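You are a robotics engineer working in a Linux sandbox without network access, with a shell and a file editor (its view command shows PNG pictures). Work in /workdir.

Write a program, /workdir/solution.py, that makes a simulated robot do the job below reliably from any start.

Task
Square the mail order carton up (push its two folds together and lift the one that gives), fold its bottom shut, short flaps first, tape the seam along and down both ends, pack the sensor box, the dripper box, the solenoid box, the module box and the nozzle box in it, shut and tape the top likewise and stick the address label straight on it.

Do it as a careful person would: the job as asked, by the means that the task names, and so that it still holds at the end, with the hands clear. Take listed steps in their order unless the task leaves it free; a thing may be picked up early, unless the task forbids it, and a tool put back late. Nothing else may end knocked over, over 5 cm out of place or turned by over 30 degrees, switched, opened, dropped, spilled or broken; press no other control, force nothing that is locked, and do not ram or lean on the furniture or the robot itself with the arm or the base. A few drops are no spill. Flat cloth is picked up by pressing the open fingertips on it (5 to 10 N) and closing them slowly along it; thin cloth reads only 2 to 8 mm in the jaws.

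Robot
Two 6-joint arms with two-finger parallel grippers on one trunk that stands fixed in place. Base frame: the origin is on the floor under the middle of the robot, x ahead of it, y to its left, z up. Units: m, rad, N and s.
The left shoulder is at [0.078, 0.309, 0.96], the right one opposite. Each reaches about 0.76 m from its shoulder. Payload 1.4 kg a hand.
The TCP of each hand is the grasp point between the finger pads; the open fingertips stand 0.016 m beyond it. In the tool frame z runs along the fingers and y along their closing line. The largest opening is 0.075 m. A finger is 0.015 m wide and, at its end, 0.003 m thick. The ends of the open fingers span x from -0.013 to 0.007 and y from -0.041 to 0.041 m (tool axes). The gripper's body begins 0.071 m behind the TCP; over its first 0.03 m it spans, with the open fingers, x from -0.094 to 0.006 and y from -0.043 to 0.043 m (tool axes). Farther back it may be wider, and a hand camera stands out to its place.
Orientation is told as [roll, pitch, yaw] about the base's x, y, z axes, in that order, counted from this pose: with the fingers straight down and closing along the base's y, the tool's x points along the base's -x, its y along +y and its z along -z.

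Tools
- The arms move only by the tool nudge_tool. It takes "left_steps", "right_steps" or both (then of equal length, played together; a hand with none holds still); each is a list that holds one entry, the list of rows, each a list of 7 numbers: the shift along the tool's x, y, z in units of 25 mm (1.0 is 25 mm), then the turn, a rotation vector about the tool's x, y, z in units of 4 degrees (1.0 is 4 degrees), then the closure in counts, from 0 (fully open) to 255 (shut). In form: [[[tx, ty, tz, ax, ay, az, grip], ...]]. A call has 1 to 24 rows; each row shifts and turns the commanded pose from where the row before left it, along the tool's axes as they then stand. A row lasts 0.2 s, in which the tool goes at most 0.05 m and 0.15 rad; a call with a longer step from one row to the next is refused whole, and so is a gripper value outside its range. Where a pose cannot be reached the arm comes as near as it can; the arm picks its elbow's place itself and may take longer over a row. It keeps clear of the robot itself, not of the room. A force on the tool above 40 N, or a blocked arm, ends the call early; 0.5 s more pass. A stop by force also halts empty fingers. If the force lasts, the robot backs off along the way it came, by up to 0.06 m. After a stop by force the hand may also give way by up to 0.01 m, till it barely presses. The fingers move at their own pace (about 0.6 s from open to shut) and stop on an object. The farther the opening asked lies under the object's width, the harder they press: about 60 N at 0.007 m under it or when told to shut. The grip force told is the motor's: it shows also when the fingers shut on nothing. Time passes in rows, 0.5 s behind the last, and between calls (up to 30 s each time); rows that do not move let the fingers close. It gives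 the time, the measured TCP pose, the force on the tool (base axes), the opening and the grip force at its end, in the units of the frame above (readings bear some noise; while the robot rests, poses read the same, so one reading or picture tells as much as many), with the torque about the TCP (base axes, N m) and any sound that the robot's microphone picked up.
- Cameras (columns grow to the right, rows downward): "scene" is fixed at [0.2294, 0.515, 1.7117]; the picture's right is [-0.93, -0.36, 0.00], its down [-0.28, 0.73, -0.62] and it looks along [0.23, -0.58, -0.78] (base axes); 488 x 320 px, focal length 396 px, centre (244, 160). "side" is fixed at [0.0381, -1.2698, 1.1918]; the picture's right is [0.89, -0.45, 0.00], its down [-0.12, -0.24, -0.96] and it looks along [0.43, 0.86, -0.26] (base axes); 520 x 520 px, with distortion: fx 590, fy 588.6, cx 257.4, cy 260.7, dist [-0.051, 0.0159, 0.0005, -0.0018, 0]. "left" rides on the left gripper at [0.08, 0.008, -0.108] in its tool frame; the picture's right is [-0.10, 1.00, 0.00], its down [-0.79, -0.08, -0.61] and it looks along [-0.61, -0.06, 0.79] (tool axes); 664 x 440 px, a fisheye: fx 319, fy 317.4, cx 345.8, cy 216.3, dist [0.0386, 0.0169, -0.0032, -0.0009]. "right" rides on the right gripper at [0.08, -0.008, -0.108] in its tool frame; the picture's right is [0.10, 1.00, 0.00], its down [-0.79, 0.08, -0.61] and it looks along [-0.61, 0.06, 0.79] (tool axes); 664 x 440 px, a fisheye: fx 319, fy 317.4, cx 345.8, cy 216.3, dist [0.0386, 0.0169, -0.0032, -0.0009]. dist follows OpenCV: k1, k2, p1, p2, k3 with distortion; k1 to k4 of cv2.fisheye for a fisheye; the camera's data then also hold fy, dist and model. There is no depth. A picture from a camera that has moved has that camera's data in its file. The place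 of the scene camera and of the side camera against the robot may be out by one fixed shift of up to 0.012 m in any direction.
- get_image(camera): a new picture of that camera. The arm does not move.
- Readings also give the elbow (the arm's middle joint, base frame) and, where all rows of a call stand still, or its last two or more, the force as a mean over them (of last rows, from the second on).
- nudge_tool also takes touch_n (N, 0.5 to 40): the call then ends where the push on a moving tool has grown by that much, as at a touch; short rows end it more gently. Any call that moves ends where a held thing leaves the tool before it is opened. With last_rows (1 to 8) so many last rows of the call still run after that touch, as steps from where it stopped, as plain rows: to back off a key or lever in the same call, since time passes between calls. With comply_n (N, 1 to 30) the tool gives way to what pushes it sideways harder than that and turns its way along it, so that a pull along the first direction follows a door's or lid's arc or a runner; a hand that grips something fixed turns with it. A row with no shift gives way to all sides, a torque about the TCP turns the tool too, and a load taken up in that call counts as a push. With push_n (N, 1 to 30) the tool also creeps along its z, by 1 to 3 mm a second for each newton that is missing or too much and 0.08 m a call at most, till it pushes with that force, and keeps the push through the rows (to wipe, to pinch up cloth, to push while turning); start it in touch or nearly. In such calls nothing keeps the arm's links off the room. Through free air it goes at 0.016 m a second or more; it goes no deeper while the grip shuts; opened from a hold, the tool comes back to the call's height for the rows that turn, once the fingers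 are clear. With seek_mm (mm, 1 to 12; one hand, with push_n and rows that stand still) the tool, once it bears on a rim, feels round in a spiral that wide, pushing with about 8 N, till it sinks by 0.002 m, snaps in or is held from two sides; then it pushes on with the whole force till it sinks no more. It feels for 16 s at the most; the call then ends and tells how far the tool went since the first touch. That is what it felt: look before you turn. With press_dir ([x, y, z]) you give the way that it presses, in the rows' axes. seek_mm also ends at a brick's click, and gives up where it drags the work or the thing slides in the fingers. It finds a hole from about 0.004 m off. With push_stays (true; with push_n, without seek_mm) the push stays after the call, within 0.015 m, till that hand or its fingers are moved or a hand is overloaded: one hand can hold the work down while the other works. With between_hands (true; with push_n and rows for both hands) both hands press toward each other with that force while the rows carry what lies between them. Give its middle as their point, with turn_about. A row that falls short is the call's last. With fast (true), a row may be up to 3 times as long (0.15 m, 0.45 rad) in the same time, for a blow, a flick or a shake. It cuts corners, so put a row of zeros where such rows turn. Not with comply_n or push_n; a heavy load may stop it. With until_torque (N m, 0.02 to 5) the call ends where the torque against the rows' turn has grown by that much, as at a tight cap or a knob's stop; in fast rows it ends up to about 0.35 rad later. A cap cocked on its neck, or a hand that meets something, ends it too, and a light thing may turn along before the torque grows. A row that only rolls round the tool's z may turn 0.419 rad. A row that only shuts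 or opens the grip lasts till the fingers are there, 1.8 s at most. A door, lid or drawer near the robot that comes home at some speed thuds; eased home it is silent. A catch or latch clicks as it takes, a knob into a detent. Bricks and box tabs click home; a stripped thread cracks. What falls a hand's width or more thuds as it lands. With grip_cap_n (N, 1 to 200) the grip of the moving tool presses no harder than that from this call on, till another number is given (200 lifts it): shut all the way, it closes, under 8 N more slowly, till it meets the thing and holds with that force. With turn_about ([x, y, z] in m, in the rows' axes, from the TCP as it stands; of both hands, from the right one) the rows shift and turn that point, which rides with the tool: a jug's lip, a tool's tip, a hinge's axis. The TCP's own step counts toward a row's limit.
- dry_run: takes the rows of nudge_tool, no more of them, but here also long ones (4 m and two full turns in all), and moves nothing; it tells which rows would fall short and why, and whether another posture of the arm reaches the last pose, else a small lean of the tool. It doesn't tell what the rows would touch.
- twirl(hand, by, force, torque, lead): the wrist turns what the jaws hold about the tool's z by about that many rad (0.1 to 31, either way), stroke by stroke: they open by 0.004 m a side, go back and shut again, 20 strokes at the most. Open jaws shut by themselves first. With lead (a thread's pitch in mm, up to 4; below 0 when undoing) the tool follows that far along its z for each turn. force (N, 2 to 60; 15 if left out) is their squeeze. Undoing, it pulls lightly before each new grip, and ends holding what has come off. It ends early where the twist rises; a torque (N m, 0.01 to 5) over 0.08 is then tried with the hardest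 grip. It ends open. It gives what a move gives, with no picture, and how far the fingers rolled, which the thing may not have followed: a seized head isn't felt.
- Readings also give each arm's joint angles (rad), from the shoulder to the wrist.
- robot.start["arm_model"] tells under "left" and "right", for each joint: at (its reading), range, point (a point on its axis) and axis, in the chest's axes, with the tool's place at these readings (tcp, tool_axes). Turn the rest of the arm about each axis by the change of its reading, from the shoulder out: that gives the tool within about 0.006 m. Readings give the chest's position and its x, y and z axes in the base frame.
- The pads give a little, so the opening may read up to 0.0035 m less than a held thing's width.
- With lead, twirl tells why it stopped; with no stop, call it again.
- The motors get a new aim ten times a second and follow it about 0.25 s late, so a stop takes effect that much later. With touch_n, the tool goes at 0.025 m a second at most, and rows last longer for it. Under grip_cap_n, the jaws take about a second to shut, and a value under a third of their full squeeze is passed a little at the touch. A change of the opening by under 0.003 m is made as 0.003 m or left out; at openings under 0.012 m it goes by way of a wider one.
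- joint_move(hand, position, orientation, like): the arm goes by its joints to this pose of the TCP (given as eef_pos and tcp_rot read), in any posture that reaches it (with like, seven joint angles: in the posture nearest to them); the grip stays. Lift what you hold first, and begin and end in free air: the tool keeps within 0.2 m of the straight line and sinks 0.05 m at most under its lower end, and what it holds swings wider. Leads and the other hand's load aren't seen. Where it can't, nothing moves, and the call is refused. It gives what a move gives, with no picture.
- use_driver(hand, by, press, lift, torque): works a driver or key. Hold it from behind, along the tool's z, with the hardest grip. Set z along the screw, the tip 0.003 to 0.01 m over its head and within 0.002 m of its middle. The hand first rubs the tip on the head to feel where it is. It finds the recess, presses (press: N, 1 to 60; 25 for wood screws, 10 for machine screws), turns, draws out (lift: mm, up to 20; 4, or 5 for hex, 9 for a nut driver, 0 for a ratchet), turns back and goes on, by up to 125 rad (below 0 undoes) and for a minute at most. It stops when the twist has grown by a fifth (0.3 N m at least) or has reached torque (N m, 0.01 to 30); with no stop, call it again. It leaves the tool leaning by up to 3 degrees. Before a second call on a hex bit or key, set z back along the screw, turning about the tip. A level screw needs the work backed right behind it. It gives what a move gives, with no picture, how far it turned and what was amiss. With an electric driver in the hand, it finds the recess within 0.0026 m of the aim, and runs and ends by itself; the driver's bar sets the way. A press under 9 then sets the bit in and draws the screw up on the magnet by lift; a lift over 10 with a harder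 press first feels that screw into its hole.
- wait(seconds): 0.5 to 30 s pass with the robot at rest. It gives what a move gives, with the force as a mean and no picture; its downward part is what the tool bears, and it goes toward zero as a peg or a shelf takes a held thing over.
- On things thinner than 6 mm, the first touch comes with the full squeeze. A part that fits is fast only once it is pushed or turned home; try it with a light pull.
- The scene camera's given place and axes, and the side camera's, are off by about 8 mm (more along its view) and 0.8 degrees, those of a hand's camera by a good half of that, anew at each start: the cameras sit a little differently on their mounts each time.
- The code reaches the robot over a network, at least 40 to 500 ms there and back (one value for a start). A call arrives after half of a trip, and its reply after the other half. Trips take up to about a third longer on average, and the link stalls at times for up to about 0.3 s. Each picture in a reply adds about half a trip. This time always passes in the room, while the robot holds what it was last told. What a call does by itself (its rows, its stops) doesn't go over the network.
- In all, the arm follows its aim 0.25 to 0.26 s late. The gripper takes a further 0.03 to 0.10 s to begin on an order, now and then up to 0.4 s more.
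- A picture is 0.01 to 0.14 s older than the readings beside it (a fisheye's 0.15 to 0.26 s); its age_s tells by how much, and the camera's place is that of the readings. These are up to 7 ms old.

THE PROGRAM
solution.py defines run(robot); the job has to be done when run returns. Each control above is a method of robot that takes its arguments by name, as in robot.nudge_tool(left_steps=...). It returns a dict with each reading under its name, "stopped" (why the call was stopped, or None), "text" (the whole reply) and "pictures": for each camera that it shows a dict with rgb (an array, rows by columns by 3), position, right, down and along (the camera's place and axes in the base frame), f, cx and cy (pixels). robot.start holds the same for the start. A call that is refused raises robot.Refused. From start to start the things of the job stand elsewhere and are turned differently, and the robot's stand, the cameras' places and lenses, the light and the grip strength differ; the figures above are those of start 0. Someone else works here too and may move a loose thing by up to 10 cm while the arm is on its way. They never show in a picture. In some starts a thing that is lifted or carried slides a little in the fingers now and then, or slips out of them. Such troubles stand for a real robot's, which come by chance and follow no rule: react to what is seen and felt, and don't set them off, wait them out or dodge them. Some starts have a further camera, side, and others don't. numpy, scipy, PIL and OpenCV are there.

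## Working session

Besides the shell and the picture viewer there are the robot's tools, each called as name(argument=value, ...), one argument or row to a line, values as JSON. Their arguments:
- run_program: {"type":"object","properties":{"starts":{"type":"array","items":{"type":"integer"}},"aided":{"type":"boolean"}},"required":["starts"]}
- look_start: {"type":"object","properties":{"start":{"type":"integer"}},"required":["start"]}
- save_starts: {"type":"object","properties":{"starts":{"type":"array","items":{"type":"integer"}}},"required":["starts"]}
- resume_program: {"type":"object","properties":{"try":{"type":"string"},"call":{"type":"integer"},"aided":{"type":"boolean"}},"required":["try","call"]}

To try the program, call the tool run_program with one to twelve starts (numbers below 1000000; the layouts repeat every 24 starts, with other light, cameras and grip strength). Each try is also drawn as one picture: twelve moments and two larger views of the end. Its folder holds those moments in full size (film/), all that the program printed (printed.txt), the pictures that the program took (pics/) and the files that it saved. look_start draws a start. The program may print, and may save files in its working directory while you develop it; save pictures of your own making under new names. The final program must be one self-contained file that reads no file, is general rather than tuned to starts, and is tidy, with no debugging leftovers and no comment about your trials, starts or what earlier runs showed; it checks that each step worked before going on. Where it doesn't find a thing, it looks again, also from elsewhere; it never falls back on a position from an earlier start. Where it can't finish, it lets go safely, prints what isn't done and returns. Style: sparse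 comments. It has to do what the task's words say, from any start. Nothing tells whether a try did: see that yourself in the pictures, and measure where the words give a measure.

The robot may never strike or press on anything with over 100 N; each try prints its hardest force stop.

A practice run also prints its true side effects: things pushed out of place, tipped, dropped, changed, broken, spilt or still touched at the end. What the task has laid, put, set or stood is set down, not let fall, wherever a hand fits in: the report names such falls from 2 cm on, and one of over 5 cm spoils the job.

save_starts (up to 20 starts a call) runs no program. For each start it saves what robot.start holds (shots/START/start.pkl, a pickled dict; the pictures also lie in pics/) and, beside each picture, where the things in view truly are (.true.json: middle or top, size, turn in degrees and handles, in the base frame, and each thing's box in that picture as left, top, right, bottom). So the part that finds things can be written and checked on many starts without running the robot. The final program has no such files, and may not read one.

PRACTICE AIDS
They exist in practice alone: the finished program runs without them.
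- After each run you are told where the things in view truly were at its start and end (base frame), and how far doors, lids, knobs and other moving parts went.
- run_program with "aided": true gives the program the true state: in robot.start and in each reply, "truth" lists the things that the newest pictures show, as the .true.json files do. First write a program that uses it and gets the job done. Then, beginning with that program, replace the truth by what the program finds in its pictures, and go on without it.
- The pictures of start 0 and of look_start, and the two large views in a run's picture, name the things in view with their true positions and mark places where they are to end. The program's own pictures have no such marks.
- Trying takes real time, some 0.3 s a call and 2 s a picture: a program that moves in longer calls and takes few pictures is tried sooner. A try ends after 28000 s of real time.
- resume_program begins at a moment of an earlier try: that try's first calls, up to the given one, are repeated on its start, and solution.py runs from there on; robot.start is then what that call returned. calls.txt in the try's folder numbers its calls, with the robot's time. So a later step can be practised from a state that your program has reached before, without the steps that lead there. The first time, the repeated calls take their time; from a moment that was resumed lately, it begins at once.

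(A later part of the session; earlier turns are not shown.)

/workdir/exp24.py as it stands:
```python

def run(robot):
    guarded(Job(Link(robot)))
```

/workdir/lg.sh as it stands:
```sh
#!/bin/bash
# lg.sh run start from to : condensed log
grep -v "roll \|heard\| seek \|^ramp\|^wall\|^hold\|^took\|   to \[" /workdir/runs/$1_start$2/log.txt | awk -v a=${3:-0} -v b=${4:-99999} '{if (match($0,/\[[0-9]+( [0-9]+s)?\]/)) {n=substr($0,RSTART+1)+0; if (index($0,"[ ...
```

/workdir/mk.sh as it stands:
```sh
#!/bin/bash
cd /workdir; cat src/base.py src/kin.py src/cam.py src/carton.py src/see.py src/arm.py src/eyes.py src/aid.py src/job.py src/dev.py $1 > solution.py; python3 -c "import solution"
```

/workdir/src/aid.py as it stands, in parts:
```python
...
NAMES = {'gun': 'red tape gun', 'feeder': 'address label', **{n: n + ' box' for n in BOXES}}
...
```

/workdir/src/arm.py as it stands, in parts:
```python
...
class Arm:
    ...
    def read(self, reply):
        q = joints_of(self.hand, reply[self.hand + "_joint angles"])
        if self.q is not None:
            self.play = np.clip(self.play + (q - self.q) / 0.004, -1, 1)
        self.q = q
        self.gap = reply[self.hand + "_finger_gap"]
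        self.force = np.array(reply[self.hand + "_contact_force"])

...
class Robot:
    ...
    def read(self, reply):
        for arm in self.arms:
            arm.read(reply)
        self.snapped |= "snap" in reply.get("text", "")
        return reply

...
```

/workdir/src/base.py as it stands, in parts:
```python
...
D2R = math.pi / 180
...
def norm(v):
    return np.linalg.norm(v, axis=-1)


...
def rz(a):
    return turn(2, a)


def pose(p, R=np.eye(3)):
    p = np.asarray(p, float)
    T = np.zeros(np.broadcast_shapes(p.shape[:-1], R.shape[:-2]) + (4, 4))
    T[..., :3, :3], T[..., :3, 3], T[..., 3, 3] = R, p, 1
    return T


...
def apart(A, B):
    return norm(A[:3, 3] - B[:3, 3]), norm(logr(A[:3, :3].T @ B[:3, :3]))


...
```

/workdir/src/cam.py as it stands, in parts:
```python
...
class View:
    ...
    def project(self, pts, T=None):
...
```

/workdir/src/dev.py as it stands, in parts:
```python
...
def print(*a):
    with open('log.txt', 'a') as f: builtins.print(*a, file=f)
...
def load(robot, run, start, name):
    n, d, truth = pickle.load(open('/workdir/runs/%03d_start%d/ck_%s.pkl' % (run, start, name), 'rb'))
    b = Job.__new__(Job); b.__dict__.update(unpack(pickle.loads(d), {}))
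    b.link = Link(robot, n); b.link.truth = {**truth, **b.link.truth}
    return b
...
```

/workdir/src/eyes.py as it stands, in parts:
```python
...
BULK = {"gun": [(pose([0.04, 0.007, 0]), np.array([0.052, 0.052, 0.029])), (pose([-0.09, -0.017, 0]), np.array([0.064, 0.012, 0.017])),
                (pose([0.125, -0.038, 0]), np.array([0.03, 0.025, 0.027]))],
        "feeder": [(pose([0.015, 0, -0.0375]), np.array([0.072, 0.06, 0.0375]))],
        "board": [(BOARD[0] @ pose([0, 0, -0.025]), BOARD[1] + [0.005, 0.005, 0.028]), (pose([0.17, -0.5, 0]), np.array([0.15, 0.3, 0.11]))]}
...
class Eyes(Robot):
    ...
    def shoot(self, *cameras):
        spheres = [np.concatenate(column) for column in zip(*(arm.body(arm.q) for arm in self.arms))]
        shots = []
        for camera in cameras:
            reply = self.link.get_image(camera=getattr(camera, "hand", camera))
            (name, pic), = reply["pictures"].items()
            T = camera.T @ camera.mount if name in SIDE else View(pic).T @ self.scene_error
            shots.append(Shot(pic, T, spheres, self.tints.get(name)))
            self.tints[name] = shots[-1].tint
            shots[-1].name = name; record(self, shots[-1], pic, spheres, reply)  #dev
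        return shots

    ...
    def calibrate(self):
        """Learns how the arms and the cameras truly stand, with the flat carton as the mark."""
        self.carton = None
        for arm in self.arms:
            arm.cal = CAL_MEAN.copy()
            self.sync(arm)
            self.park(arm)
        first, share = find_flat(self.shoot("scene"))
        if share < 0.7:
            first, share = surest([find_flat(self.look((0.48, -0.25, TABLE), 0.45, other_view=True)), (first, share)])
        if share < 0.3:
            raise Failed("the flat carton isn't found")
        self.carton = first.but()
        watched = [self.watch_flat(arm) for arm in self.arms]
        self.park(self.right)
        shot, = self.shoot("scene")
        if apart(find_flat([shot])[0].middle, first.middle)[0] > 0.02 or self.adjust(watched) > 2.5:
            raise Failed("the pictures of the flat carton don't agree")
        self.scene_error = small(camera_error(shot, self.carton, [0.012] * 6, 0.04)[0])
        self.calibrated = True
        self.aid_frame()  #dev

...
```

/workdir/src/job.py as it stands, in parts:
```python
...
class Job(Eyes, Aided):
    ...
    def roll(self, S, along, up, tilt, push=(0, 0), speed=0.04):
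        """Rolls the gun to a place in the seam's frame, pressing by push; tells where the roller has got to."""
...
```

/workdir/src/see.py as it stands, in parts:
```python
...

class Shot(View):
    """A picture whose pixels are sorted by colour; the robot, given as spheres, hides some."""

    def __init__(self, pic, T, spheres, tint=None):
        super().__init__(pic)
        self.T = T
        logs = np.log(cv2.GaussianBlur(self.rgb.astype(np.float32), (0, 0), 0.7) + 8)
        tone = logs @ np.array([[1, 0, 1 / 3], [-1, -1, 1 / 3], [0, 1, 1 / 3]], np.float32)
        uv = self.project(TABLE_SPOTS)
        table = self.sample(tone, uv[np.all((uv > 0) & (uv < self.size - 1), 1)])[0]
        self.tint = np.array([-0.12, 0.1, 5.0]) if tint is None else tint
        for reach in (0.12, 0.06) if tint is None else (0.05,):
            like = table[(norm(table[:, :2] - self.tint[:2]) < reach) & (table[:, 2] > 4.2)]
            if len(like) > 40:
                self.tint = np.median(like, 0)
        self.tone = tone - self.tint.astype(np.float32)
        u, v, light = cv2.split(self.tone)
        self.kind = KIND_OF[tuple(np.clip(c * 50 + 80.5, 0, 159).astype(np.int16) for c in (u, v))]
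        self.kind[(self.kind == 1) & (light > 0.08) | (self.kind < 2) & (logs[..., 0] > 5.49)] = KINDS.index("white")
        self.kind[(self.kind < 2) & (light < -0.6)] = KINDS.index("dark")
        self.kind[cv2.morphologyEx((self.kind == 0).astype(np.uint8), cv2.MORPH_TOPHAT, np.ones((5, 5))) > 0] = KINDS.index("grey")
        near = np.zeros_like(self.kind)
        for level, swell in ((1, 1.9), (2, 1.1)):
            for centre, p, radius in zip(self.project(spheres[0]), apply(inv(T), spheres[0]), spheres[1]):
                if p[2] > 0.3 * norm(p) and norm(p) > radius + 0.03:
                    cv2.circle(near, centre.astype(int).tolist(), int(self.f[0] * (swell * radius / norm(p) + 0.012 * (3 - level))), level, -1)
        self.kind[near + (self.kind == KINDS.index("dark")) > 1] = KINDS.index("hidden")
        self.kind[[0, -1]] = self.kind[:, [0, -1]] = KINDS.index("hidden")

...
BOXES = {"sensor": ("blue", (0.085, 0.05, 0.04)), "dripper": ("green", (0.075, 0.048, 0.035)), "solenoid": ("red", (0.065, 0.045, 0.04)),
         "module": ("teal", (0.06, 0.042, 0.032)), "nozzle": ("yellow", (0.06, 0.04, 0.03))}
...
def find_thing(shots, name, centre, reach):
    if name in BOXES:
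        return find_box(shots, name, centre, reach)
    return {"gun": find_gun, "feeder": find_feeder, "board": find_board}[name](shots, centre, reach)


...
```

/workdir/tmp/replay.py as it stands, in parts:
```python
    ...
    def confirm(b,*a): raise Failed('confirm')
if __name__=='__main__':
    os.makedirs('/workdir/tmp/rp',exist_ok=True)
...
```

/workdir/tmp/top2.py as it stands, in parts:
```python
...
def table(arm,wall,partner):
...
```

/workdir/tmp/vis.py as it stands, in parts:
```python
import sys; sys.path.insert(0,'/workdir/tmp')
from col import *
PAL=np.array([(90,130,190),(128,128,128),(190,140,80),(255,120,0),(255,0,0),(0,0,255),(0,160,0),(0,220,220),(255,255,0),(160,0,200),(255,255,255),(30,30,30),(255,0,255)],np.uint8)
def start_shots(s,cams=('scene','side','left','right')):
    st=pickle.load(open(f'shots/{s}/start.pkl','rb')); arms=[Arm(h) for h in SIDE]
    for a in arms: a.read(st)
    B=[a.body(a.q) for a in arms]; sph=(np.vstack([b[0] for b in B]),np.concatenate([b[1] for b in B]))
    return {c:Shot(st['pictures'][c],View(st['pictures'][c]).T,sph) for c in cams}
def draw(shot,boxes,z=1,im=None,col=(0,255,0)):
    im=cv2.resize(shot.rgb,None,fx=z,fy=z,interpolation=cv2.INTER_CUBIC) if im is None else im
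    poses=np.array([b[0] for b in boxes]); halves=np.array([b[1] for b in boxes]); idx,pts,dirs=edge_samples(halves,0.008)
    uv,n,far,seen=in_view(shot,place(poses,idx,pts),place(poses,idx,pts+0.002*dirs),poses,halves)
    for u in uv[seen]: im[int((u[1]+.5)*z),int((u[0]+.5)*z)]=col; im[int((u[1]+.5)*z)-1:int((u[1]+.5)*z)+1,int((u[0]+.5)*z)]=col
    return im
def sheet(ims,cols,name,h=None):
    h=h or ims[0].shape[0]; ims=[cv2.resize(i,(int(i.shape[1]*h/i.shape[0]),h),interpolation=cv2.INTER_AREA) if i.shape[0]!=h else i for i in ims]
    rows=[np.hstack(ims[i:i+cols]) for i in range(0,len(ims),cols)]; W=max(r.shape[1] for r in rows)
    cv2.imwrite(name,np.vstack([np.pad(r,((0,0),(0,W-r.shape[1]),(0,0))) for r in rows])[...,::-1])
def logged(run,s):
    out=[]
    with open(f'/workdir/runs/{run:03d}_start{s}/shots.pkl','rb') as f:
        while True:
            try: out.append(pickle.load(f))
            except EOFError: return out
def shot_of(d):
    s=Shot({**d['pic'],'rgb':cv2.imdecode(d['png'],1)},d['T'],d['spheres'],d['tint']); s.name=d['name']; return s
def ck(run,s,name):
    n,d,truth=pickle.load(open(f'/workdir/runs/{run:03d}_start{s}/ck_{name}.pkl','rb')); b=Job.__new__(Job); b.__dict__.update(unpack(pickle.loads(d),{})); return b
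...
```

```bash
cd /workdir; cat > tmp/a2.py <<'E'
import sys; sys.path.insert(0,'/workdir/tmp')
from vis import *
from builtins import print
def tone_of(rgb):
    logs=np.log(cv2.GaussianBlur(rgb.astype(np.float32),(0,0),0.7)+8)
    return logs@np.array([[1,0,1/3],[-1,-1,1/3],[0,1,1/3]],np.float32)
def modes(t):
    t=t[::3,::3].reshape(-1,3); t=t[t[:,2]>4.2]
    H=np.histogram2d(t[:,0],t[:,1],bins=80,range=[[-.8,.8]]*2)[0].astype(np.float32); H=cv2.GaussianBlur(H,(0,0),0.8)
    pk=(H==cv2.dilate(H,np.ones((5,5))))&(H>0.04*H.max()); ij=np.argwhere(pk); ij=ij[np.argsort(-H[pk])][:4]
    return ' '.join('(%.2f %.2f %d)'%(*(x*0.02-.79),H[tuple(x)]) for x in ij).replace('0.','.')
L=logged(63,11)
for cam in ('scene','left','right'):
    for d in [d for d in L if d['name']==cam][:3]: print(cam,d['tint'].round(2),modes(tone_of(cv2.imdecode(d['png'],1))))
for s in range(24):
    st=pickle.load(open(f'shots/{s}/start.pkl','rb')); print(s,*[c[0]+modes(tone_of(st['pictures'][c]['rgb'])) for c in ('left','right')])
E
python3 tmp/a2.py | cut -c1-150
```

```text
scene [-0.15  0.17  4.98] (.01 .01 712) (-.17 .17 478) (.15 -.19 209)
scene [-0.16  0.17  4.97] (.01 .01 704) (-.17 .17 493) (.15 -.19 208)
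scene [-0.16  0.17  4.97] (.01 .01 708) (-.17 .17 482) (.15 -.21 202)
left [-0.16  0.15  5.06] (-.03 .05 1324) (-.17 .15 716) (.17 -.25 605)
left [-0.16  0.14  5.01] (.01 -.01 896) (.17 -.25 762) (-.03 .05 726) (-.17 .15 629)
left [-0.15  0.14  5.08] (.01 -.01 1094) (-.03 .05 954) (.17 -.25 793) (-.17 .15 322)
right [-0.1   0.08  5.27] (.09 -.19 973) (-.23 .19 868) (-.11 .11 868)
right [-0.1   0.08  5.27] (.09 -.19 1251) (-.11 .11 876) (-.25 .21 665)
right [-0.11  0.11  4.29] (-.09 .05 1311) (.09 -.19 1182) (-.25 .21 331)
0 l(.01 -.05 2137) (-.15 .11 495) (.17 -.29 132) r(.03 -.07 1355) (-.13 .09 865) (.19 -.31 714)
1 l(.09 -.15 1869) (-.07 .03 719) (.27 -.39 159) r(-.09 .03 1013) (.07 -.13 978) (.25 -.39 723)
2 l(.03 -.05 1779) (-.13 .11 756) (.19 -.29 137) r(-.09 .09 1021) (.23 -.31 744) (.07 -.05 656)
3 l(.07 -.09 2119) (-.09 .07 441) (.21 -.29 184) r(.07 -.09 1597) (-.09 .07 806) (.23 -.33 501)
4 l(.07 -.09 2107) (-.09 .07 552) (.23 -.33 99) r(.21 -.31 1034) (.05 -.05 942) (-.09 .09 833)
5 l(.05 -.03 1615) (-.13 .13 995) (.21 -.29 324) r(.03 -.03 1116) (-.13 .13 1064) (-.01 .03 763) (.19 -.29 708)
6 l(.07 -.09 1784) (-.09 .07 758) (.23 -.33 189) r(-.09 .07 1142) (.05 -.07 822) (.23 -.33 803)
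7 l(-.15 .13 1014) (-.01 .01 1005) (.17 -.27 488) r(-.15 .13 1056) (.17 -.27 1002) (.01 -.01 677)
8 l(.03 -.09 1385) (-.13 .07 781) (.19 -.33 141) r(.27 -.37 1404) (-.05 .03 1143) (.07 -.09 537)
9 l(.05 -.09 1576) (-.09 .07 955) (.21 -.31 132) r(-.09 .07 1077) (.03 -.05 797) (.23 -.33 574)
10 l(-.07 .05 1467) (.07 -.05 1157) (.25 -.37 253) r(-.05 .05 1543) (.25 -.37 562) (.07 -.07 556)
11 l(.01 -.01 2457) (-.17 .15 556) (.17 -.25 150) r(-.09 .05 1266) (.09 -.19 877) (-.23 .19 781)
12 l(-.13 .11 1145) (.03 -.05 934) (.19 -.29 344) r(-.11 .09 1420) (.21 -.31 834) (.03 -.03 558)
13 l(.09 -.11 1184) (-.09 .05 1081) (.25 -.37 599) r(.09 -.15 1019) (-.07 .01 714) (.27 -.41 618)
14 l(.03 -.09 2312) (-.15 .09 362) (.19 -.31 131) r(.07 -.11 1207) (-.09 .07 726) (.23 -.33 525)
15 l(-.03 -.03 2203) (-.19 .13 607) r(-.17 .13 975) (-.01 -.03 876) (.15 -.27 786)
16 l(-.01 -.03 1885) (-.17 .13 743) (.17 -.27 209) r(.07 -.05 1011) (-.09 .11 885) (.25 -.31 747)
17 l(.09 -.13 2050) (-.09 .05 580) (.25 -.35 154) r(.09 -.15 902) (-.07 .03 767) (.27 -.39 570)
18 l(.01 -.01 1460) (-.15 .13 906) (.17 -.27 415) r(.01 -.03 1120) (-.15 .13 992) (.17 -.27 678)
19 l(-.19 .11 1231) (-.03 -.03 1064) (.17 -.31 434) r(.15 -.31 1180) (-.19 .11 996) (-.03 -.03 590)
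20 l(.07 -.09 1740) (-.09 .09 523) (.21 -.31 118) r(.07 -.07 1268) (-.07 .07 865) (.23 -.33 529)
21 l(-.01 -.03 2462) (-.17 .13 569) (.15 -.27 121) r(-.01 -.01 1146) (-.17 .15 933) (.13 -.25 568)
22 l(-.01 .13 2045) (-.15 .29 648) r(.03 .01 1159) (-.13 .15 881) (.19 -.25 605)
23 l(.01 -.05 2343) (-.15 .11 785) (.17 -.29 150) r(.13 -.25 1106) (-.19 .15 872) (-.05 .03 853)
```

```bash
cd /workdir; python3 - <<'E'
import re
s=open('src/see.py').read()
old=s[s.index("        self.tint = np.array([-0.12, 0.1, 5.0])"):s.index("        self.tone = tone - self.tint")]
new='''        self.tint = table_colour(tone) if tint is None else tint
        like = table[(norm(table[:, :2] - self.tint[:2]) < 0.05) & (table[:, 2] > 4.2)]
        if len(like) > 40:
            self.tint = np.median(like, 0)
'''
s=s.replace(old,new)
s=s.replace('''class Shot(View):''','''def table_colour(tone):
    """The table's colour in a picture that shows much of the carton too: the two lie a known step apart."""
    cells = tone[::3, ::3].reshape(-1, 3)
    counts = cv2.GaussianBlur(np.histogram2d(*cells[cells[:, 2] > 4.2, :2].T, 80, [[-0.8, 0.8]] * 2)[0], (0, 0), 1)
    both = counts * np.roll(counts, (-16, 20), (0, 1))
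    return np.r_[np.array(divmod(both.argmax(), 80)) * 0.02 - 0.79, 5.0]


class Shot(View):''')
open('src/see.py','w').write(s)
s=open('src/eyes.py').read()
s=s.replace("            self.tints[name] = shots[-1].tint\n","            self.tints.setdefault(name, shots[-1].tint)\n")
s=s.replace("        self.carton = None\n        for arm in self.arms:\n            arm.cal","        self.carton, self.tints = None, {}\n        for arm in self.arms:\n            arm.cal")
open('src/eyes.py','w').write(s)
E
./mk.sh exp24.py; cat > tmp/a2.py <<'E'
import sys; sys.path.insert(0,'/workdir/tmp')
from vis import *
from builtins import print
for s in range(12):
    L=logged(63,s); o=[]
    for cam in ('scene','left','right'):
        D=[d for d in L if d['name']==cam][:10]
        t=np.array([shot_of({**d,'tint':None}).tint for d in D]); o.append('%s %s %s'%(t[0,:2].round(2),np.abs(t-t[0])[:,:2].max().round(2),(t[0]-D[-1]['tint'])[:2].round(2)))
    print(s,*o)
E
python3 tmp/a2.py | sed 's/0\././g'
cat > tmp/bench.py <<'E'
import sys,glob,re; sys.path.insert(0,'/workdir/tmp')
from vis import *
from builtins import print
def events(run,s,kinds=('seek','glance')):
    L=logged(run,s); byn={d['n']:d for d in L}
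    cks=sorted(int(f.split('_')[-1][:-4]) for f in glob.glob(f'runs/{run:03d}_start{s}/ck_*.pkl'))
    G=getattr(ck(run,s,cks[-1]),'G',None)
    if G is None: return
    for line in open(f'runs/{run:03d}_start{s}/log.txt'):
        m=re.match(r'\s*\[(\d+)\] (seek|glance) (\w+) \[(.*?)\] \| share (\S+)',line)
        if m and m[2] in kinds:
            n=int(m[1]); D=[]
            while n in byn and len(D)<3 and byn[n]['name'] not in [d['name'] for d in D]: D.insert(0,byn[n]); n-=1
            t=[t for d in D for t in d['truth'] or [] if t['name']==NAMES[m[3]]]
            if t: yield int(m[1]),m[2],m[3],D,G@pose(t[0]['centre'],rz((t[0]['yaw']+90*(m[3]=='feeder'))*D2R)),t[0]
if __name__=='__main__':
    out=[]
    for s in range(11):
        seen=collections.Counter()
        for n,how,name,D,Q,t in events(63,s):
            seen[name,how]+=1
            if seen[name,how]<=5: out.append((s,n,how,name,D,Q,t))
    pickle.dump(out,open('tmp/bench.pkl','wb')); print(len(out))
E
python3 tmp/bench.py
cat > tmp/b2.py <<'E'
import sys; sys.path.insert(0,'/workdir/tmp')
from vis import *
from builtins import print
from multiprocessing import Pool
E=pickle.load(open('tmp/bench.pkl','rb'))
def one(i):
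    s,n,how,name,D,Q,t=E[i]; shots=[shot_of(d) for d in D]
    T,half,share=find_thing(shots,name,Q[:2,3]+[0.011,-0.007],0.12)
    if name in BOXES and T[:3,0]@Q[:3,0]<0: T=T@pose(np.zeros(3),rz(math.pi))
    d,a=apart(T,Q); near=min(norm(sh.T[:3,3]-Q[:3,3]) for sh in shots)
    return i,s,n,how,name,share,d*1e3,a/D2R,near
if __name__=='__main__':
    R=Pool(2).map(one,[i for i,e in enumerate(E) if len(sys.argv)<2 or e[3] in sys.argv]); pickle.dump(R,open('tmp/b2.pkl','wb'))
    for how in ('glance','seek'):
      for name in ('gun',*BOXES):
        r=[x for x in R if x[3]==how and x[4]==name]
        if not r: continue
        ok=[x for x in r if x[6]<8 and x[7]<7]; bad=[x for x in r if x not in ok]
        print(how,name,len(r),'ok',len(ok),'lowshare',sum(x[5]<0.55 for x in ok),'| bad:',' '.join('#%d:%.2f/%.0f/%.0f@%.2f'%(x[0],*x[5:]) for x in sorted(bad,key=lambda x:-x[5])[:5]).replace('0.','.'))
E
time python3 tmp/b2.py
```

```text
0 [-.14  .11] .01 [. .] [-.15  .12] .01 [-.  .] [-.13  .1 ] .01 [-.01  .  ]
1 [-.14  .05] .0 [ . -.] [-.07  .03] .02 [-.01  .  ] [-.1   .04] .03 [ . -.]
2 [-.07  .08] .0 [ . -.] [-.13  .11] .01 [-.01  .01] [-.09  .1 ] .02 [ .01 -.  ]
3 [-.11  .09] .0 [-.  .] [-.1   .08] .01 [-.01  .01] [-.1   .07] .01 [-. -.]
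4 [-.15  .09] .01 [ . -.] [-.09  .07] .01 [-.01  .  ] [-.1  .1] .01 [-. -.]
5 [-.13  .11] .01 [. .] [-.12  .12] .01 [-.  .] [-.14  .13] .01 [ . -.]
6 [-.05  .04] .0 [. .] [-.1   .08] .01 [-.  .] [-.1   .08] .02 [ .01 -.  ]
7 [-.14  .12] .01 [-.  .] [-.15  .13] .02 [-.01  .  ] [-.15  .13] .02 [ .01 -.  ]
8 [-.09  .05] .0 [ . -.] [-.14  .08] .01 [-.01  .  ] [-.06  .04] .01 [-.01  .  ]
9 [-.1   .08] .0 [ . -.] [-.1   .07] .01 [-.  .] [-.1   .08] .01 [ .01 -.  ]
10 [-.08  .05] .01 [ . -.] [-.06  .05] .01 [-.01  .  ] [-.07  .05] .01 [-.01  .  ]
11 [-.15  .17] .0 [ . -.] [-.16  .15] .02 [-.01  .  ] [-.24  .2 ] .02 [-.13  .1 ]
276
glance gun 22 ok 19 lowshare 0 | bad: #195:.63/10/2@.24 #259:.60/53/98@.18 #65:.51/14/4@.25
glance sensor 7 ok 4 lowshare 0 | bad: #28:.49/6/11@.17 #199:.33/29/1@.18 #204:.19/25/38@.17
glance dripper 10 ok 10 lowshare 0 | bad: 
glance solenoid 8 ok 8 lowshare 1 | bad: 
glance module 7 ok 7 lowshare 1 | bad: 
glance nozzle 9 ok 9 lowshare 2 | bad: 
seek gun 30 ok 26 lowshare 2 | bad: #146:.82/36/67@.31 #61:.81/16/27@.25 #135:.67/65/134@.19 #179:.00/124/99@.32
seek sensor 35 ok 27 lowshare 6 | bad: #201:.27/29/83@.31 #81:.25/46/5@.37 #1:.25/24/25@.48 #200:.24/22/10@.18 #206:.16/26/5@.45
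seek dripper 38 ok 30 lowshare 3 | bad: #175:.80/8/3@.47 #56:.62/9/4@.42 #182:.51/9/1@.64 #163:.43/14/82@.48 #49:.40/17/89@.27
seek solenoid 36 ok 31 lowshare 4 | bad: #176:.75/9/4@.50 #185:.70/9/1@.50 #164:.00/221/36@.53 #192:.00/191/73@.28 #248:.00/215/77@.31
seek module 29 ok 19 lowshare 0 | bad: #59:.74/8/13@.39 #64:.73/9/17@.39 #216:.71/8/0@.41 #67:.71/6/8@.38 #140:.57/5/8@.22
seek nozzle 33 ok 26 lowshare 2 | bad: #12:.69/2/9@.57 #178:.68/11/9@.36 #217:.54/11/3@.38 #187:.54/2/23@.38 #167:.52/7/16@.88
real	0m21.581s
user	0m39.013s
sys	0m1.075s
```

```bash
cd /workdir; cat > tmp/b3.py <<'E'
import sys; sys.path.insert(0,'/workdir/tmp')
from vis import *
from builtins import print
E=pickle.load(open('tmp/bench.pkl','rb'))
ims=[]
for i in map(int,sys.argv[1:]):
    s,n,how,name,D,Q,t=E[i]; shots=[shot_of(d) for d in D]
    T,half,share=find_thing(shots,name,Q[:2,3]+[0.011,-0.007],0.12)
    sh=min(shots,key=lambda sh:norm(sh.T[:3,3]-Q[:3,3])); print(i,s,n,name,[x.name for x in shots],Q[:3,3],t['size'] if 'size' in t else '',share)
    boxes=lambda T,h:[(T,h)] if name in BOXES else [(T@P,hh) for P,hh in BULK[name]]
    im=draw(sh,boxes(T,half),1); im=draw(sh,boxes(Q,np.array(BOXES[name][1])/2 if name in BOXES else 0),1,im,(255,255,255))
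    u=sh.project(Q[:3,3]).astype(int); r=int(np.clip((0.16 if name=='gun' else 0.09)*sh.f[0]/norm(sh.T[:3,3]-Q[:3,3]),30,200))
    crop=lambda a:cv2.resize(np.pad(a,((300,300),(300,300),(0,0)))[u[1]+300-r:u[1]+300+r,u[0]+300-r:u[0]+300+r],(230,230),interpolation=cv2.INTER_AREA if r>115 else cv2.INTER_NEAREST)
    ims+=[crop(im),crop(PAL[sh.kind])]
sheet(ims,6,'tmp/o.png')
E
python3 tmp/b3.py 195 259 65 146 61 135 28 199 204 59 64 140
```

```text
195 8 83 gun ['right', 'scene'] [ 0.563 -0.499  0.769] [0.307, 0.125, 0.058] 0.6272727272727273
259 10 387 gun ['right', 'scene'] [ 0.399 -0.699  0.769] [0.307, 0.125, 0.058] 0.6
65 1 291 gun ['right', 'scene'] [ 0.427 -0.696  0.769] [0.307, 0.125, 0.058] 0.5054945054945055
146 6 73 gun ['left', 'right', 'scene'] [ 0.586 -0.514  0.769] [0.307, 0.125, 0.058] 0.8235294117647058
61 1 267 gun ['right', 'scene'] [ 0.427 -0.696  0.769] [0.307, 0.125, 0.058] 0.813953488372093
135 5 501 gun ['right', 'scene'] [ 0.403 -0.698  0.769] [0.307, 0.125, 0.058] 0.6666666666666666
28 0 231 sensor ['right', 'scene'] [ 0.717 -0.097  0.76 ] [0.085, 0.05, 0.04] 0.494949494949495
199 8 117 sensor ['left', 'scene'] [0.503 0.139 0.76 ] [0.085, 0.05, 0.04] 0.3333333333333333
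204 8 149 sensor ['left', 'scene'] [0.292 0.448 0.76 ] [0.085, 0.05, 0.04] 0.1935483870967742
59 1 250 module ['left', 'right', 'scene'] [0.46  0.249 0.756] [0.06, 0.042, 0.032] 0.7424242424242424
64 1 282 module ['left', 'right', 'scene'] [0.46  0.249 0.756] [0.06, 0.042, 0.032] 0.7293233082706767
140 5 570 module ['left', 'right', 'scene'] [0.518 0.35  0.756] [0.06, 0.042, 0.032] 0.5670103092783505
```

View /workdir/tmp/o.png

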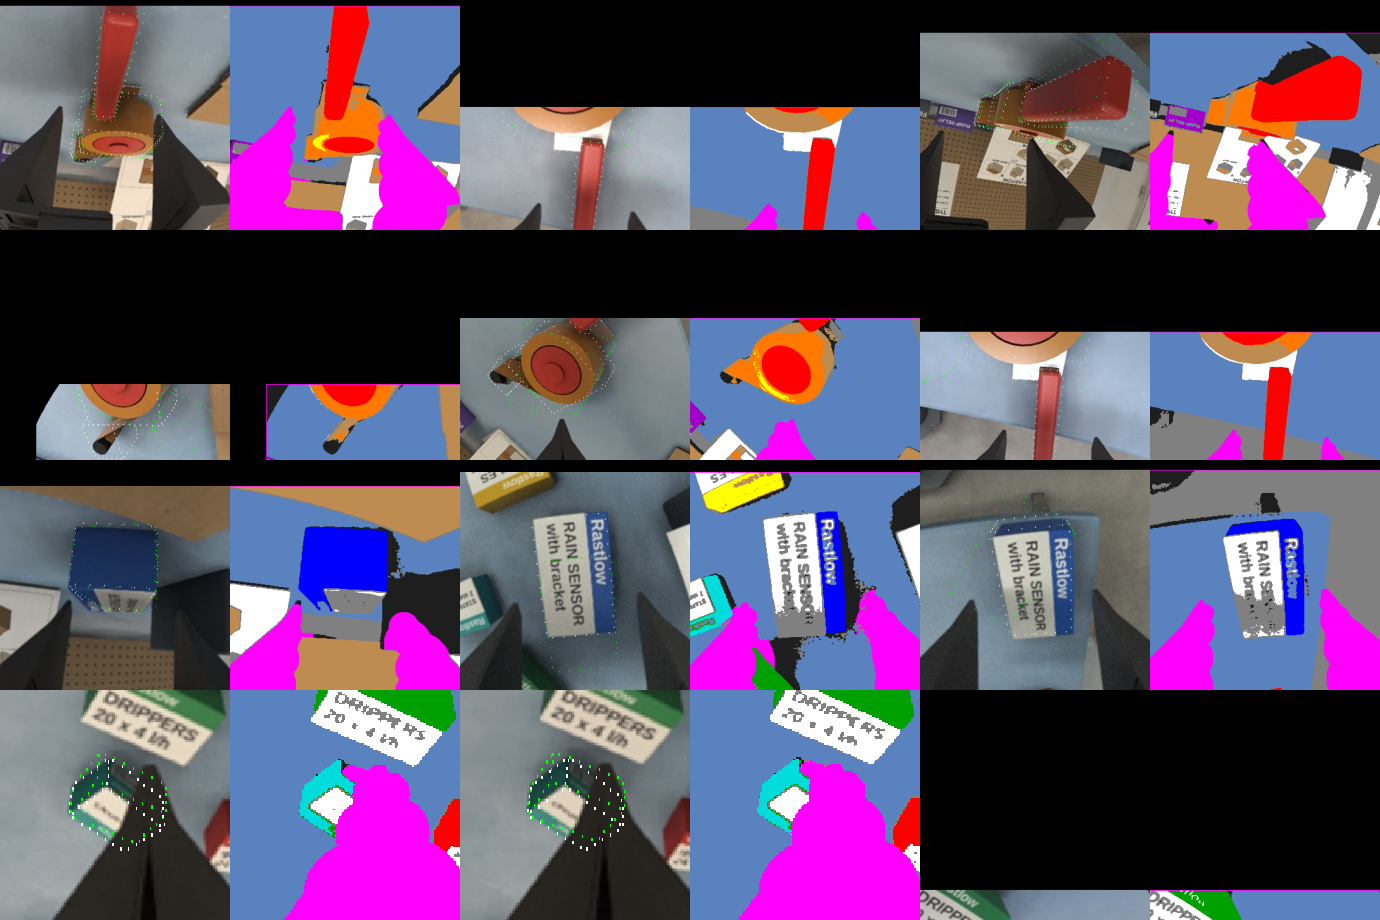

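```bash
cd /workdir; grep -H "^stopped" runs/063_start*/log.txt | sed 's/runs.063_start//; s/.log.txt//; s/array//g' | cut -c1-260; grep -H " off \[" runs/063_start*/log.txt | sed 's/runs.063_start//; s/.log.txt//' | python3 -c "
import sys,re
for l in sys.stdin:
    v=[float(x) for x in re.search(r'off \[(.*?)\]',l)[1].split()]
    if max(map(abs,v))>7: print(re.sub(r'up\d.*\] gun','gun',l.strip()))
"; cat runs/063_start*/log.txt | grep -c " off \["; grep -H "moved [0-9][0-9]" runs/063_start*/log.txt | sed 's/runs.063_start//; s/.log.txt//' | cut -c1-120; grep -H "Couldn't" runs/063_start*/log.txt | sed 's/runs.063_start//; s/.log.txt//' | uniq -c
```

```text
0:stopped: stopped in row 4 (left hand): the held thing left the tool; the commanded pose is now the measured one [] [('left', ([-0.18,  1.11, -0.68, -1.13,  0.02, -0.58]), ([ 0.9, -0.5,  0.6]))]
0:stopped: None ['right hand out of reach, approached as far as the arm can: row 13 (row 13: the arm would meet the other arm; short by 0.006 m and 0.0 rad)'] [('right', ([ 0.99,  1.3 , -1.  , -1.02,  0.54,  0.52]), ([ -3. , -15.4,  -3.5]))]
7:stopped: stopped in row 6 (left hand): the force on the tool passed its limit at 40 N (the readings are from after the stop); the commanded pose is now the measured one [] [('left', ([-1.16,  1.3 , -0.61, -1.36, -0.55,  1.  ]), ([-1.2, -0.5,  3.1]))]
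7:stopped: stopped in row 5 (left hand): the force on the tool passed its limit at 59 N (the readings are from after the stop); the commanded pose is now the measured one [] [('right', ([-0.64,  0.81, -0.  , -1.05, -0.67, -0.5 ]), ([-0.4,  1.1,  1.1]))]
7:stopped: stopped in row 6 (left hand): the force on the tool passed its limit at 46 N (the readings are from after the stop); the commanded pose is now the measured one [] [('left', ([ 0.55,  1.  ,  0.05, -2.03,  1.17, -0.01]), ([ 1. , -0.9,  4.6]))]
0:  [123] carry  solenoid off [ 115. -158.   54.]
0:  [200] carry  dripper off [11. -2. 10.]
1:  [85] gun held  gun off [-11.   2.   1.]
5:  [87] gun held  gun off [7. 2. 9.]
8:  [706] carry  sensor off [-8. -1. -3.]
8:  [1082] gun held  gun off [10. -2.  3.]
67
0:  [141] glance gun [ 0.438 -0.657  0.769] | share 0.61 err 180 mm 180 deg BAD moved 184
1:  [291] glance gun [ 0.427 -0.696  0.769] | share 0.48 err 20 mm 5 deg BAD moved 17
10:  [1159] glance gun [ 0.404 -0.698  0.769] | share 0.80 err 3 mm 0 deg moved 15
      1 0:Couldn't make room: a move was stopped
      1 0:Couldn't turn the tape gun round: the gun isn't where it was
      1 0:Couldn't make room: a move was stopped
      6 0:Couldn't set the sensor box down: the right arm finds no free way
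      1 1:Couldn't push the flat carton into reach: the carton isn't where it was
      2 1:Couldn't push the flat carton into reach: the right arm has no posture for pushing the flat carton
      1 1:Couldn't turn the tape gun round: the gun isn't where it was
      1 10:Couldn't pack the nozzle box: the nozzle box doesn't go down into its place
     20 10:Couldn't look things over: the sensor isn't found
      1 10:Couldn't turn the tape gun round: the right arm has no posture for moving the tape gun
      1 10:Couldn't turn the tape gun round: the gun isn't where it was
      7 10:Couldn't look things over: the sensor isn't found
      1 10:Couldn't pack the nozzle box: the carton isn't where it was
      6 11:Couldn't find the flat carton: the right hand's camera doesn't see the flat carton
      1 5:Couldn't stand the carton up: the carton isn't where it was
      1 5:Couldn't turn the tape gun round: the right arm has no posture for moving the tape gun
      1 5:Couldn't pack the module box: the module box doesn't go down into its place
      2 5:Couldn't look things over: the sensor isn't found
      1 5:Couldn't look things over: the dripper isn't found
     25 5:Couldn't look things over: the sensor isn't found
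      2 7:Couldn't square the carton up: a move was stopped
      1 7:Couldn't look things over: a move was stopped
      1 8:Couldn't stand the carton up: the carton isn't where it was
      1 8:Couldn't stand the carton on its bottom: the carton isn't where it was
      1 8:Couldn't slide the carton to close the top: the carton isn't where it was
      3 8:Couldn't bend a long top flap: the carton isn't where it was
      6 8:Couldn't tape the top: the tape gun doesn't get over the edge
```

```bash
cd /workdir; cat > tmp/a3.py <<'E'
import sys; sys.path.insert(0,'/workdir/tmp')
from vis import *
from builtins import print
L=logged(63,0); last={}
for d in L:
    for t in d['truth'] or []:
        if ('label' in t['name'] or t['name'].endswith('box') or 'gun' in t['name']) and 'carton' not in t['name']:
            p=np.array(t['centre'])
            if t['name'] not in last or norm(p-last[t['name']])>0.008: print(d['n'],d['tag'],t['name'],p,t.get('yaw')); last[t['name']]=p
ims=[cv2.imdecode(d['png'],1) for d in L if d['n'] in (96,97,103,230,231,241,242)]
sheet(ims,4,'tmp/o.png',230); print([(d['n'],d['name']) for d in L if d['n'] in (96,97,103,230,231,241,242)])
E
python3 tmp/a3.py
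```

```text
5 find the flat carton sensor box [ 0.725 -0.097  0.76 ] -152.0
5 find the flat carton dripper box [0.408 0.034 0.757] 169.0
5 find the flat carton solenoid box [0.668 0.163 0.76 ] 23.0
5 find the flat carton module box [0.424 0.176 0.756] -95.0
5 find the flat carton nozzle box [ 0.62  -0.018  0.755] 13.0
5 find the flat carton address label [0.705 0.045 0.815] -90.0
5 find the flat carton red tape gun [ 0.564 -0.616  0.769] 10.0
9 find the flat carton label feeder [0.731 0.045 0.777] -90.0
83 gun held red tape gun [ 0.565 -0.616  0.801] 10.0
93 turn the tape gun round red tape gun [ 0.444 -0.656  0.769] 19.0
104 look things over solenoid box [0.665 0.155 0.76 ] 21.0
182 carry solenoid box [0.63  0.351 0.805] 157.0
187 make room solenoid box [0.628 0.35  0.76 ] 157.0
199 carry dripper box [0.538 0.281 0.786] 148.0
204 make room dripper box [0.543 0.281 0.757] 148.0
219 carry nozzle box [0.524 0.152 0.798] 10.0
224 make room nozzle box [0.522 0.157 0.755] 10.0
241 look things over sensor box [ 0.301 -0.461  0.967] 142.0
241 look things over address label [0.685 0.161 0.815] -135.0
[(96, 'left'), (97, 'scene'), (230, 'right'), (231, 'scene'), (241, 'left'), (242, 'scene')]
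```

View /workdir/tmp/o.png

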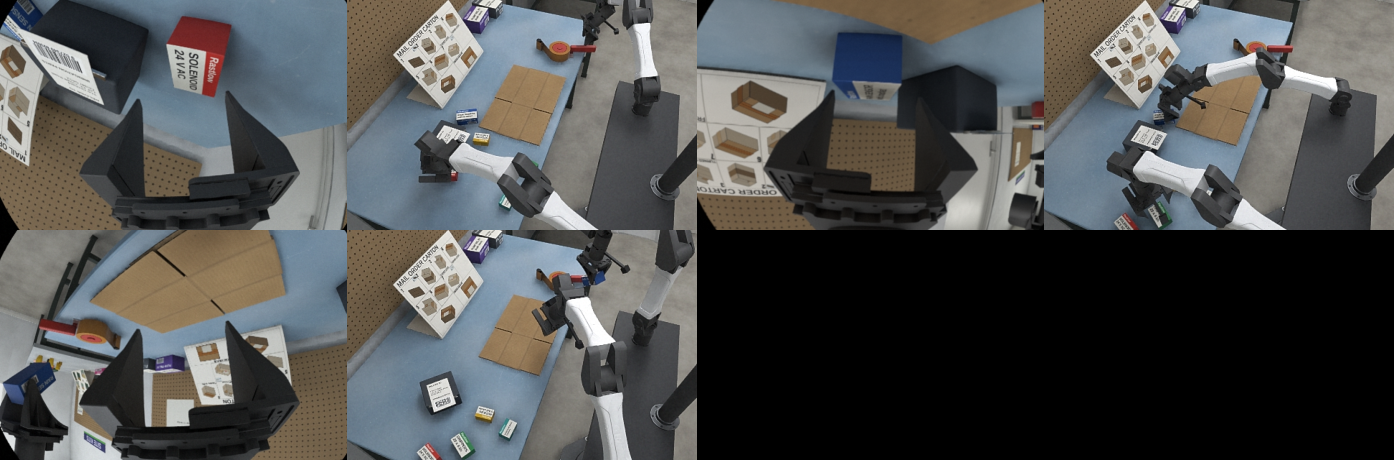

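```bash
cd /workdir; for s in 1 2 3 4 5 6 7 8 9 10; do echo "--$s"; ./lg.sh 063 $s 60 420 | grep -A3 "== push the flat" | grep "^flat\|see lies\|Couldn" | head -12 | cut -c1-75| sed 's/ sh 2.*//' | tr '\n' ';'; echo; done; for s in 5 10; do echo "--$s"; grep -v "roll \|heard\| seek " runs/063_start$s/log.txt | grep -B9 "doesn't go down" | cut -c1-190; done
```

```text
--1
flat [ 0.476 -0.203] 0.0 0.05 -20.0; [156] see lies 0.495 -0.274 yaw 5;flat [ 0.487 -0.19 ] 0.0 0.05 -20.0; [171] see lies 0.550 -0.275 yaw -1;flat [ 0.548 -0.19 ] -0.06 0.0 0.0;Couldn't push the flat carton into reach: the carton isn't where it was;flat [ 0.467 -0.089] -0.08 0.19 24.0; [224] see lies 0.368 -0.225 yaw -36;flat [ 0.418 -0.157] 0.0 0.19 24.0;Couldn't push the flat carton into reach: the right arm has no posture for ;flat [ 0.418 -0.157] 0.0 0.19 24.0;Couldn't push the flat carton into reach: the right arm has no posture for ;
--2
flat [ 0.501 -0.169] -0.02 0.04 -16.0; [148] see lies 0.515 -0.266 yaw 7;flat [ 0.505 -0.181] 0.0 0.04 -16.0; [163] see lies 0.556 -0.264 yaw -7;flat [ 0.566 -0.179] -0.02 0.0 0.0; [173] see lies 0.554 -0.281 yaw -6;flat [ 0.598 -0.15 ] -0.1 0.0 0.0; [208] see lies 0.567 -0.258 yaw -17;flat [ 0.592 -0.176] -0.08 0.0 0.0; [220] see lies 0.543 -0.330 yaw -17;flat [ 0.606 -0.213] -0.06 0.04 20.0; [257] see lies 0.554 -0.315 yaw -27;
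--3

--4
flat [ 0.466 -0.239] 0.0 0.05 -24.0; [169] see lies 0.543 -0.308 yaw -3;flat [ 0.498 -0.2 ] 0.0 0.05 -12.0; [207] see lies 0.550 -0.286 yaw -11;flat [ 0.592 -0.163] -0.08 0.0 0.0; [245] see lies 0.546 -0.310 yaw -18;flat [ 0.613 -0.198] -0.08 0.04 20.0; [282] see lies 0.568 -0.300 yaw -26;flat [ 0.605 -0.223] -0.06 0.04 20.0; [292] see lies 0.551 -0.335 yaw -26;flat [ 0.588 -0.259] 0.0 0.04 20.0; [307] see lies 0.576 -0.342 yaw -11;
--5
flat [ 0.522 -0.204] 0.0 0.04 4.0; [145] see lies 0.545 -0.290 yaw -4;flat [ 0.576 -0.165] -0.04 0.0 0.0;
--6
flat [ 0.467 -0.129] -0.1 0.04 -20.0; [141] see lies 0.550 -0.267 yaw 28;flat [ 0.511 -0.193] 0.0 0.04 -20.0; [154] see lies 0.584 -0.252 yaw 13;flat [ 0.565 -0.17 ] -0.02 0.0 0.0; [166] see lies 0.588 -0.269 yaw 13;
--7
flat [ 0.402 -0.113] -0.1 0.09 -27.; [134] see lies 0.448 -0.286 yaw 14;flat [ 0.427 -0.205] 0.0 0.09 -27.; [147] see lies 0.537 -0.284 yaw -10;flat [ 0.58 -0.169] -0.08 0.0 0.0; [222] see lies 0.561 -0.304 yaw -10;flat [ 0.593 -0.197] -0.08 0.0 0.0; [259] see lies 0.566 -0.316 yaw -13;flat [ 0.584 -0.233] -0.04 0.0 0.0; [269] see lies 0.562 -0.325 yaw -12;flat [ 0.58 -0.242] -0.04 0.0 0.0; [279] see lies 0.561 -0.331 yaw -12;
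--8
flat [ 0.359 -0.134] -0.06 0.16 -24.0; [172] see lies 0.384 -0.267 yaw 11;flat [ 0.367 -0.184] 0.0 0.16 -27.; [188] see lies 0.545 -0.264 yaw -13;
--9
flat [ 0.504 -0.167] 0.0 0.09 12.0; [160] see lies 0.532 -0.282 yaw -24;flat [ 0.568 -0.204] 0.0 0.04 20.0; [175] see lies 0.558 -0.296 yaw -15;flat [ 0.605 -0.172] -0.12 0.0 0.0; [214] see lies 0.574 -0.274 yaw -19;flat [ 0.603 -0.193] -0.1 0.0 0.0; [224] see lies 0.541 -0.365 yaw -20;flat [ 0.571 -0.285] 0.0 0.02 8.0; [239] see lies 0.554 -0.369 yaw -19;flat [ 0.611 -0.241] -0.04 0.0 0.0; [275] see lies 0.569 -0.359 yaw -19;
--10
flat [ 0.524 -0.219] 0.0 0.03 -12.0; [158] see lies 0.563 -0.301 yaw -1;
--5
[642 1077s] == pack the module box
pack module 1.0 tilt 40.0 [-0.022  0.     0.007]
   tight reaching into the carton left 0.05
  [646] glance module [0.518 0.35  0.756] | share 0.73 err 6 mm 0 deg moved 3
took module 0.0411 [-1.5 -0.9  1.8]
  [653] confirm up1 0.422 -0.059 yaw -44 sh 90 fl [90 92 90 95] [1 0 0 0] | share 0.84 err 3 mm 0.9 deg sh 0 [-2  0  3  1]
  [658] carry  module off [ 1. -2.  5.]
      l err mm [ 2. -3. 12.] deg [-1. -1.  0.] F [-0.6 -1.1  1.9] gap 0.0411
      r err mm [-1.  7.  4.] deg [1. 0. 1.] F [ 0.9 -4.8  2.1] gap 0.0
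Couldn't pack the module box: the module box doesn't go down into its place
--10
  [532] packed mod [-0. -1. -0.]
[532 967s] == pack the nozzle box
pack nozzle 1.0 tilt 25.0 [0.022 0.    0.008]
  [538] glance nozzle [0.498 0.348 0.755] | share 0.62 err 4 mm 1 deg moved 4
took nozzle 0.0392 [0.1 0.2 1.3]
  [544] confirm up1 0.420 -0.053 yaw -44 sh 88 fl [90 90 90 93] [1 0 0 0] | share 0.88 err 2 mm 0.1 deg sh -0 [0 1 1 1]
  [550] carry  nozzle off [-4. -1. -0.]
      l err mm [ 8. -8. 27.] deg [-2. -2. -0.] F [-1.1  0.4 12. ] gap 0.0392
      r err mm [-3. -3. -0.] deg [-0.  0. -0.] F [ 0.4 -4.9  2.6] gap 0.0
Couldn't pack the nozzle box: the nozzle box doesn't go down into its place
```

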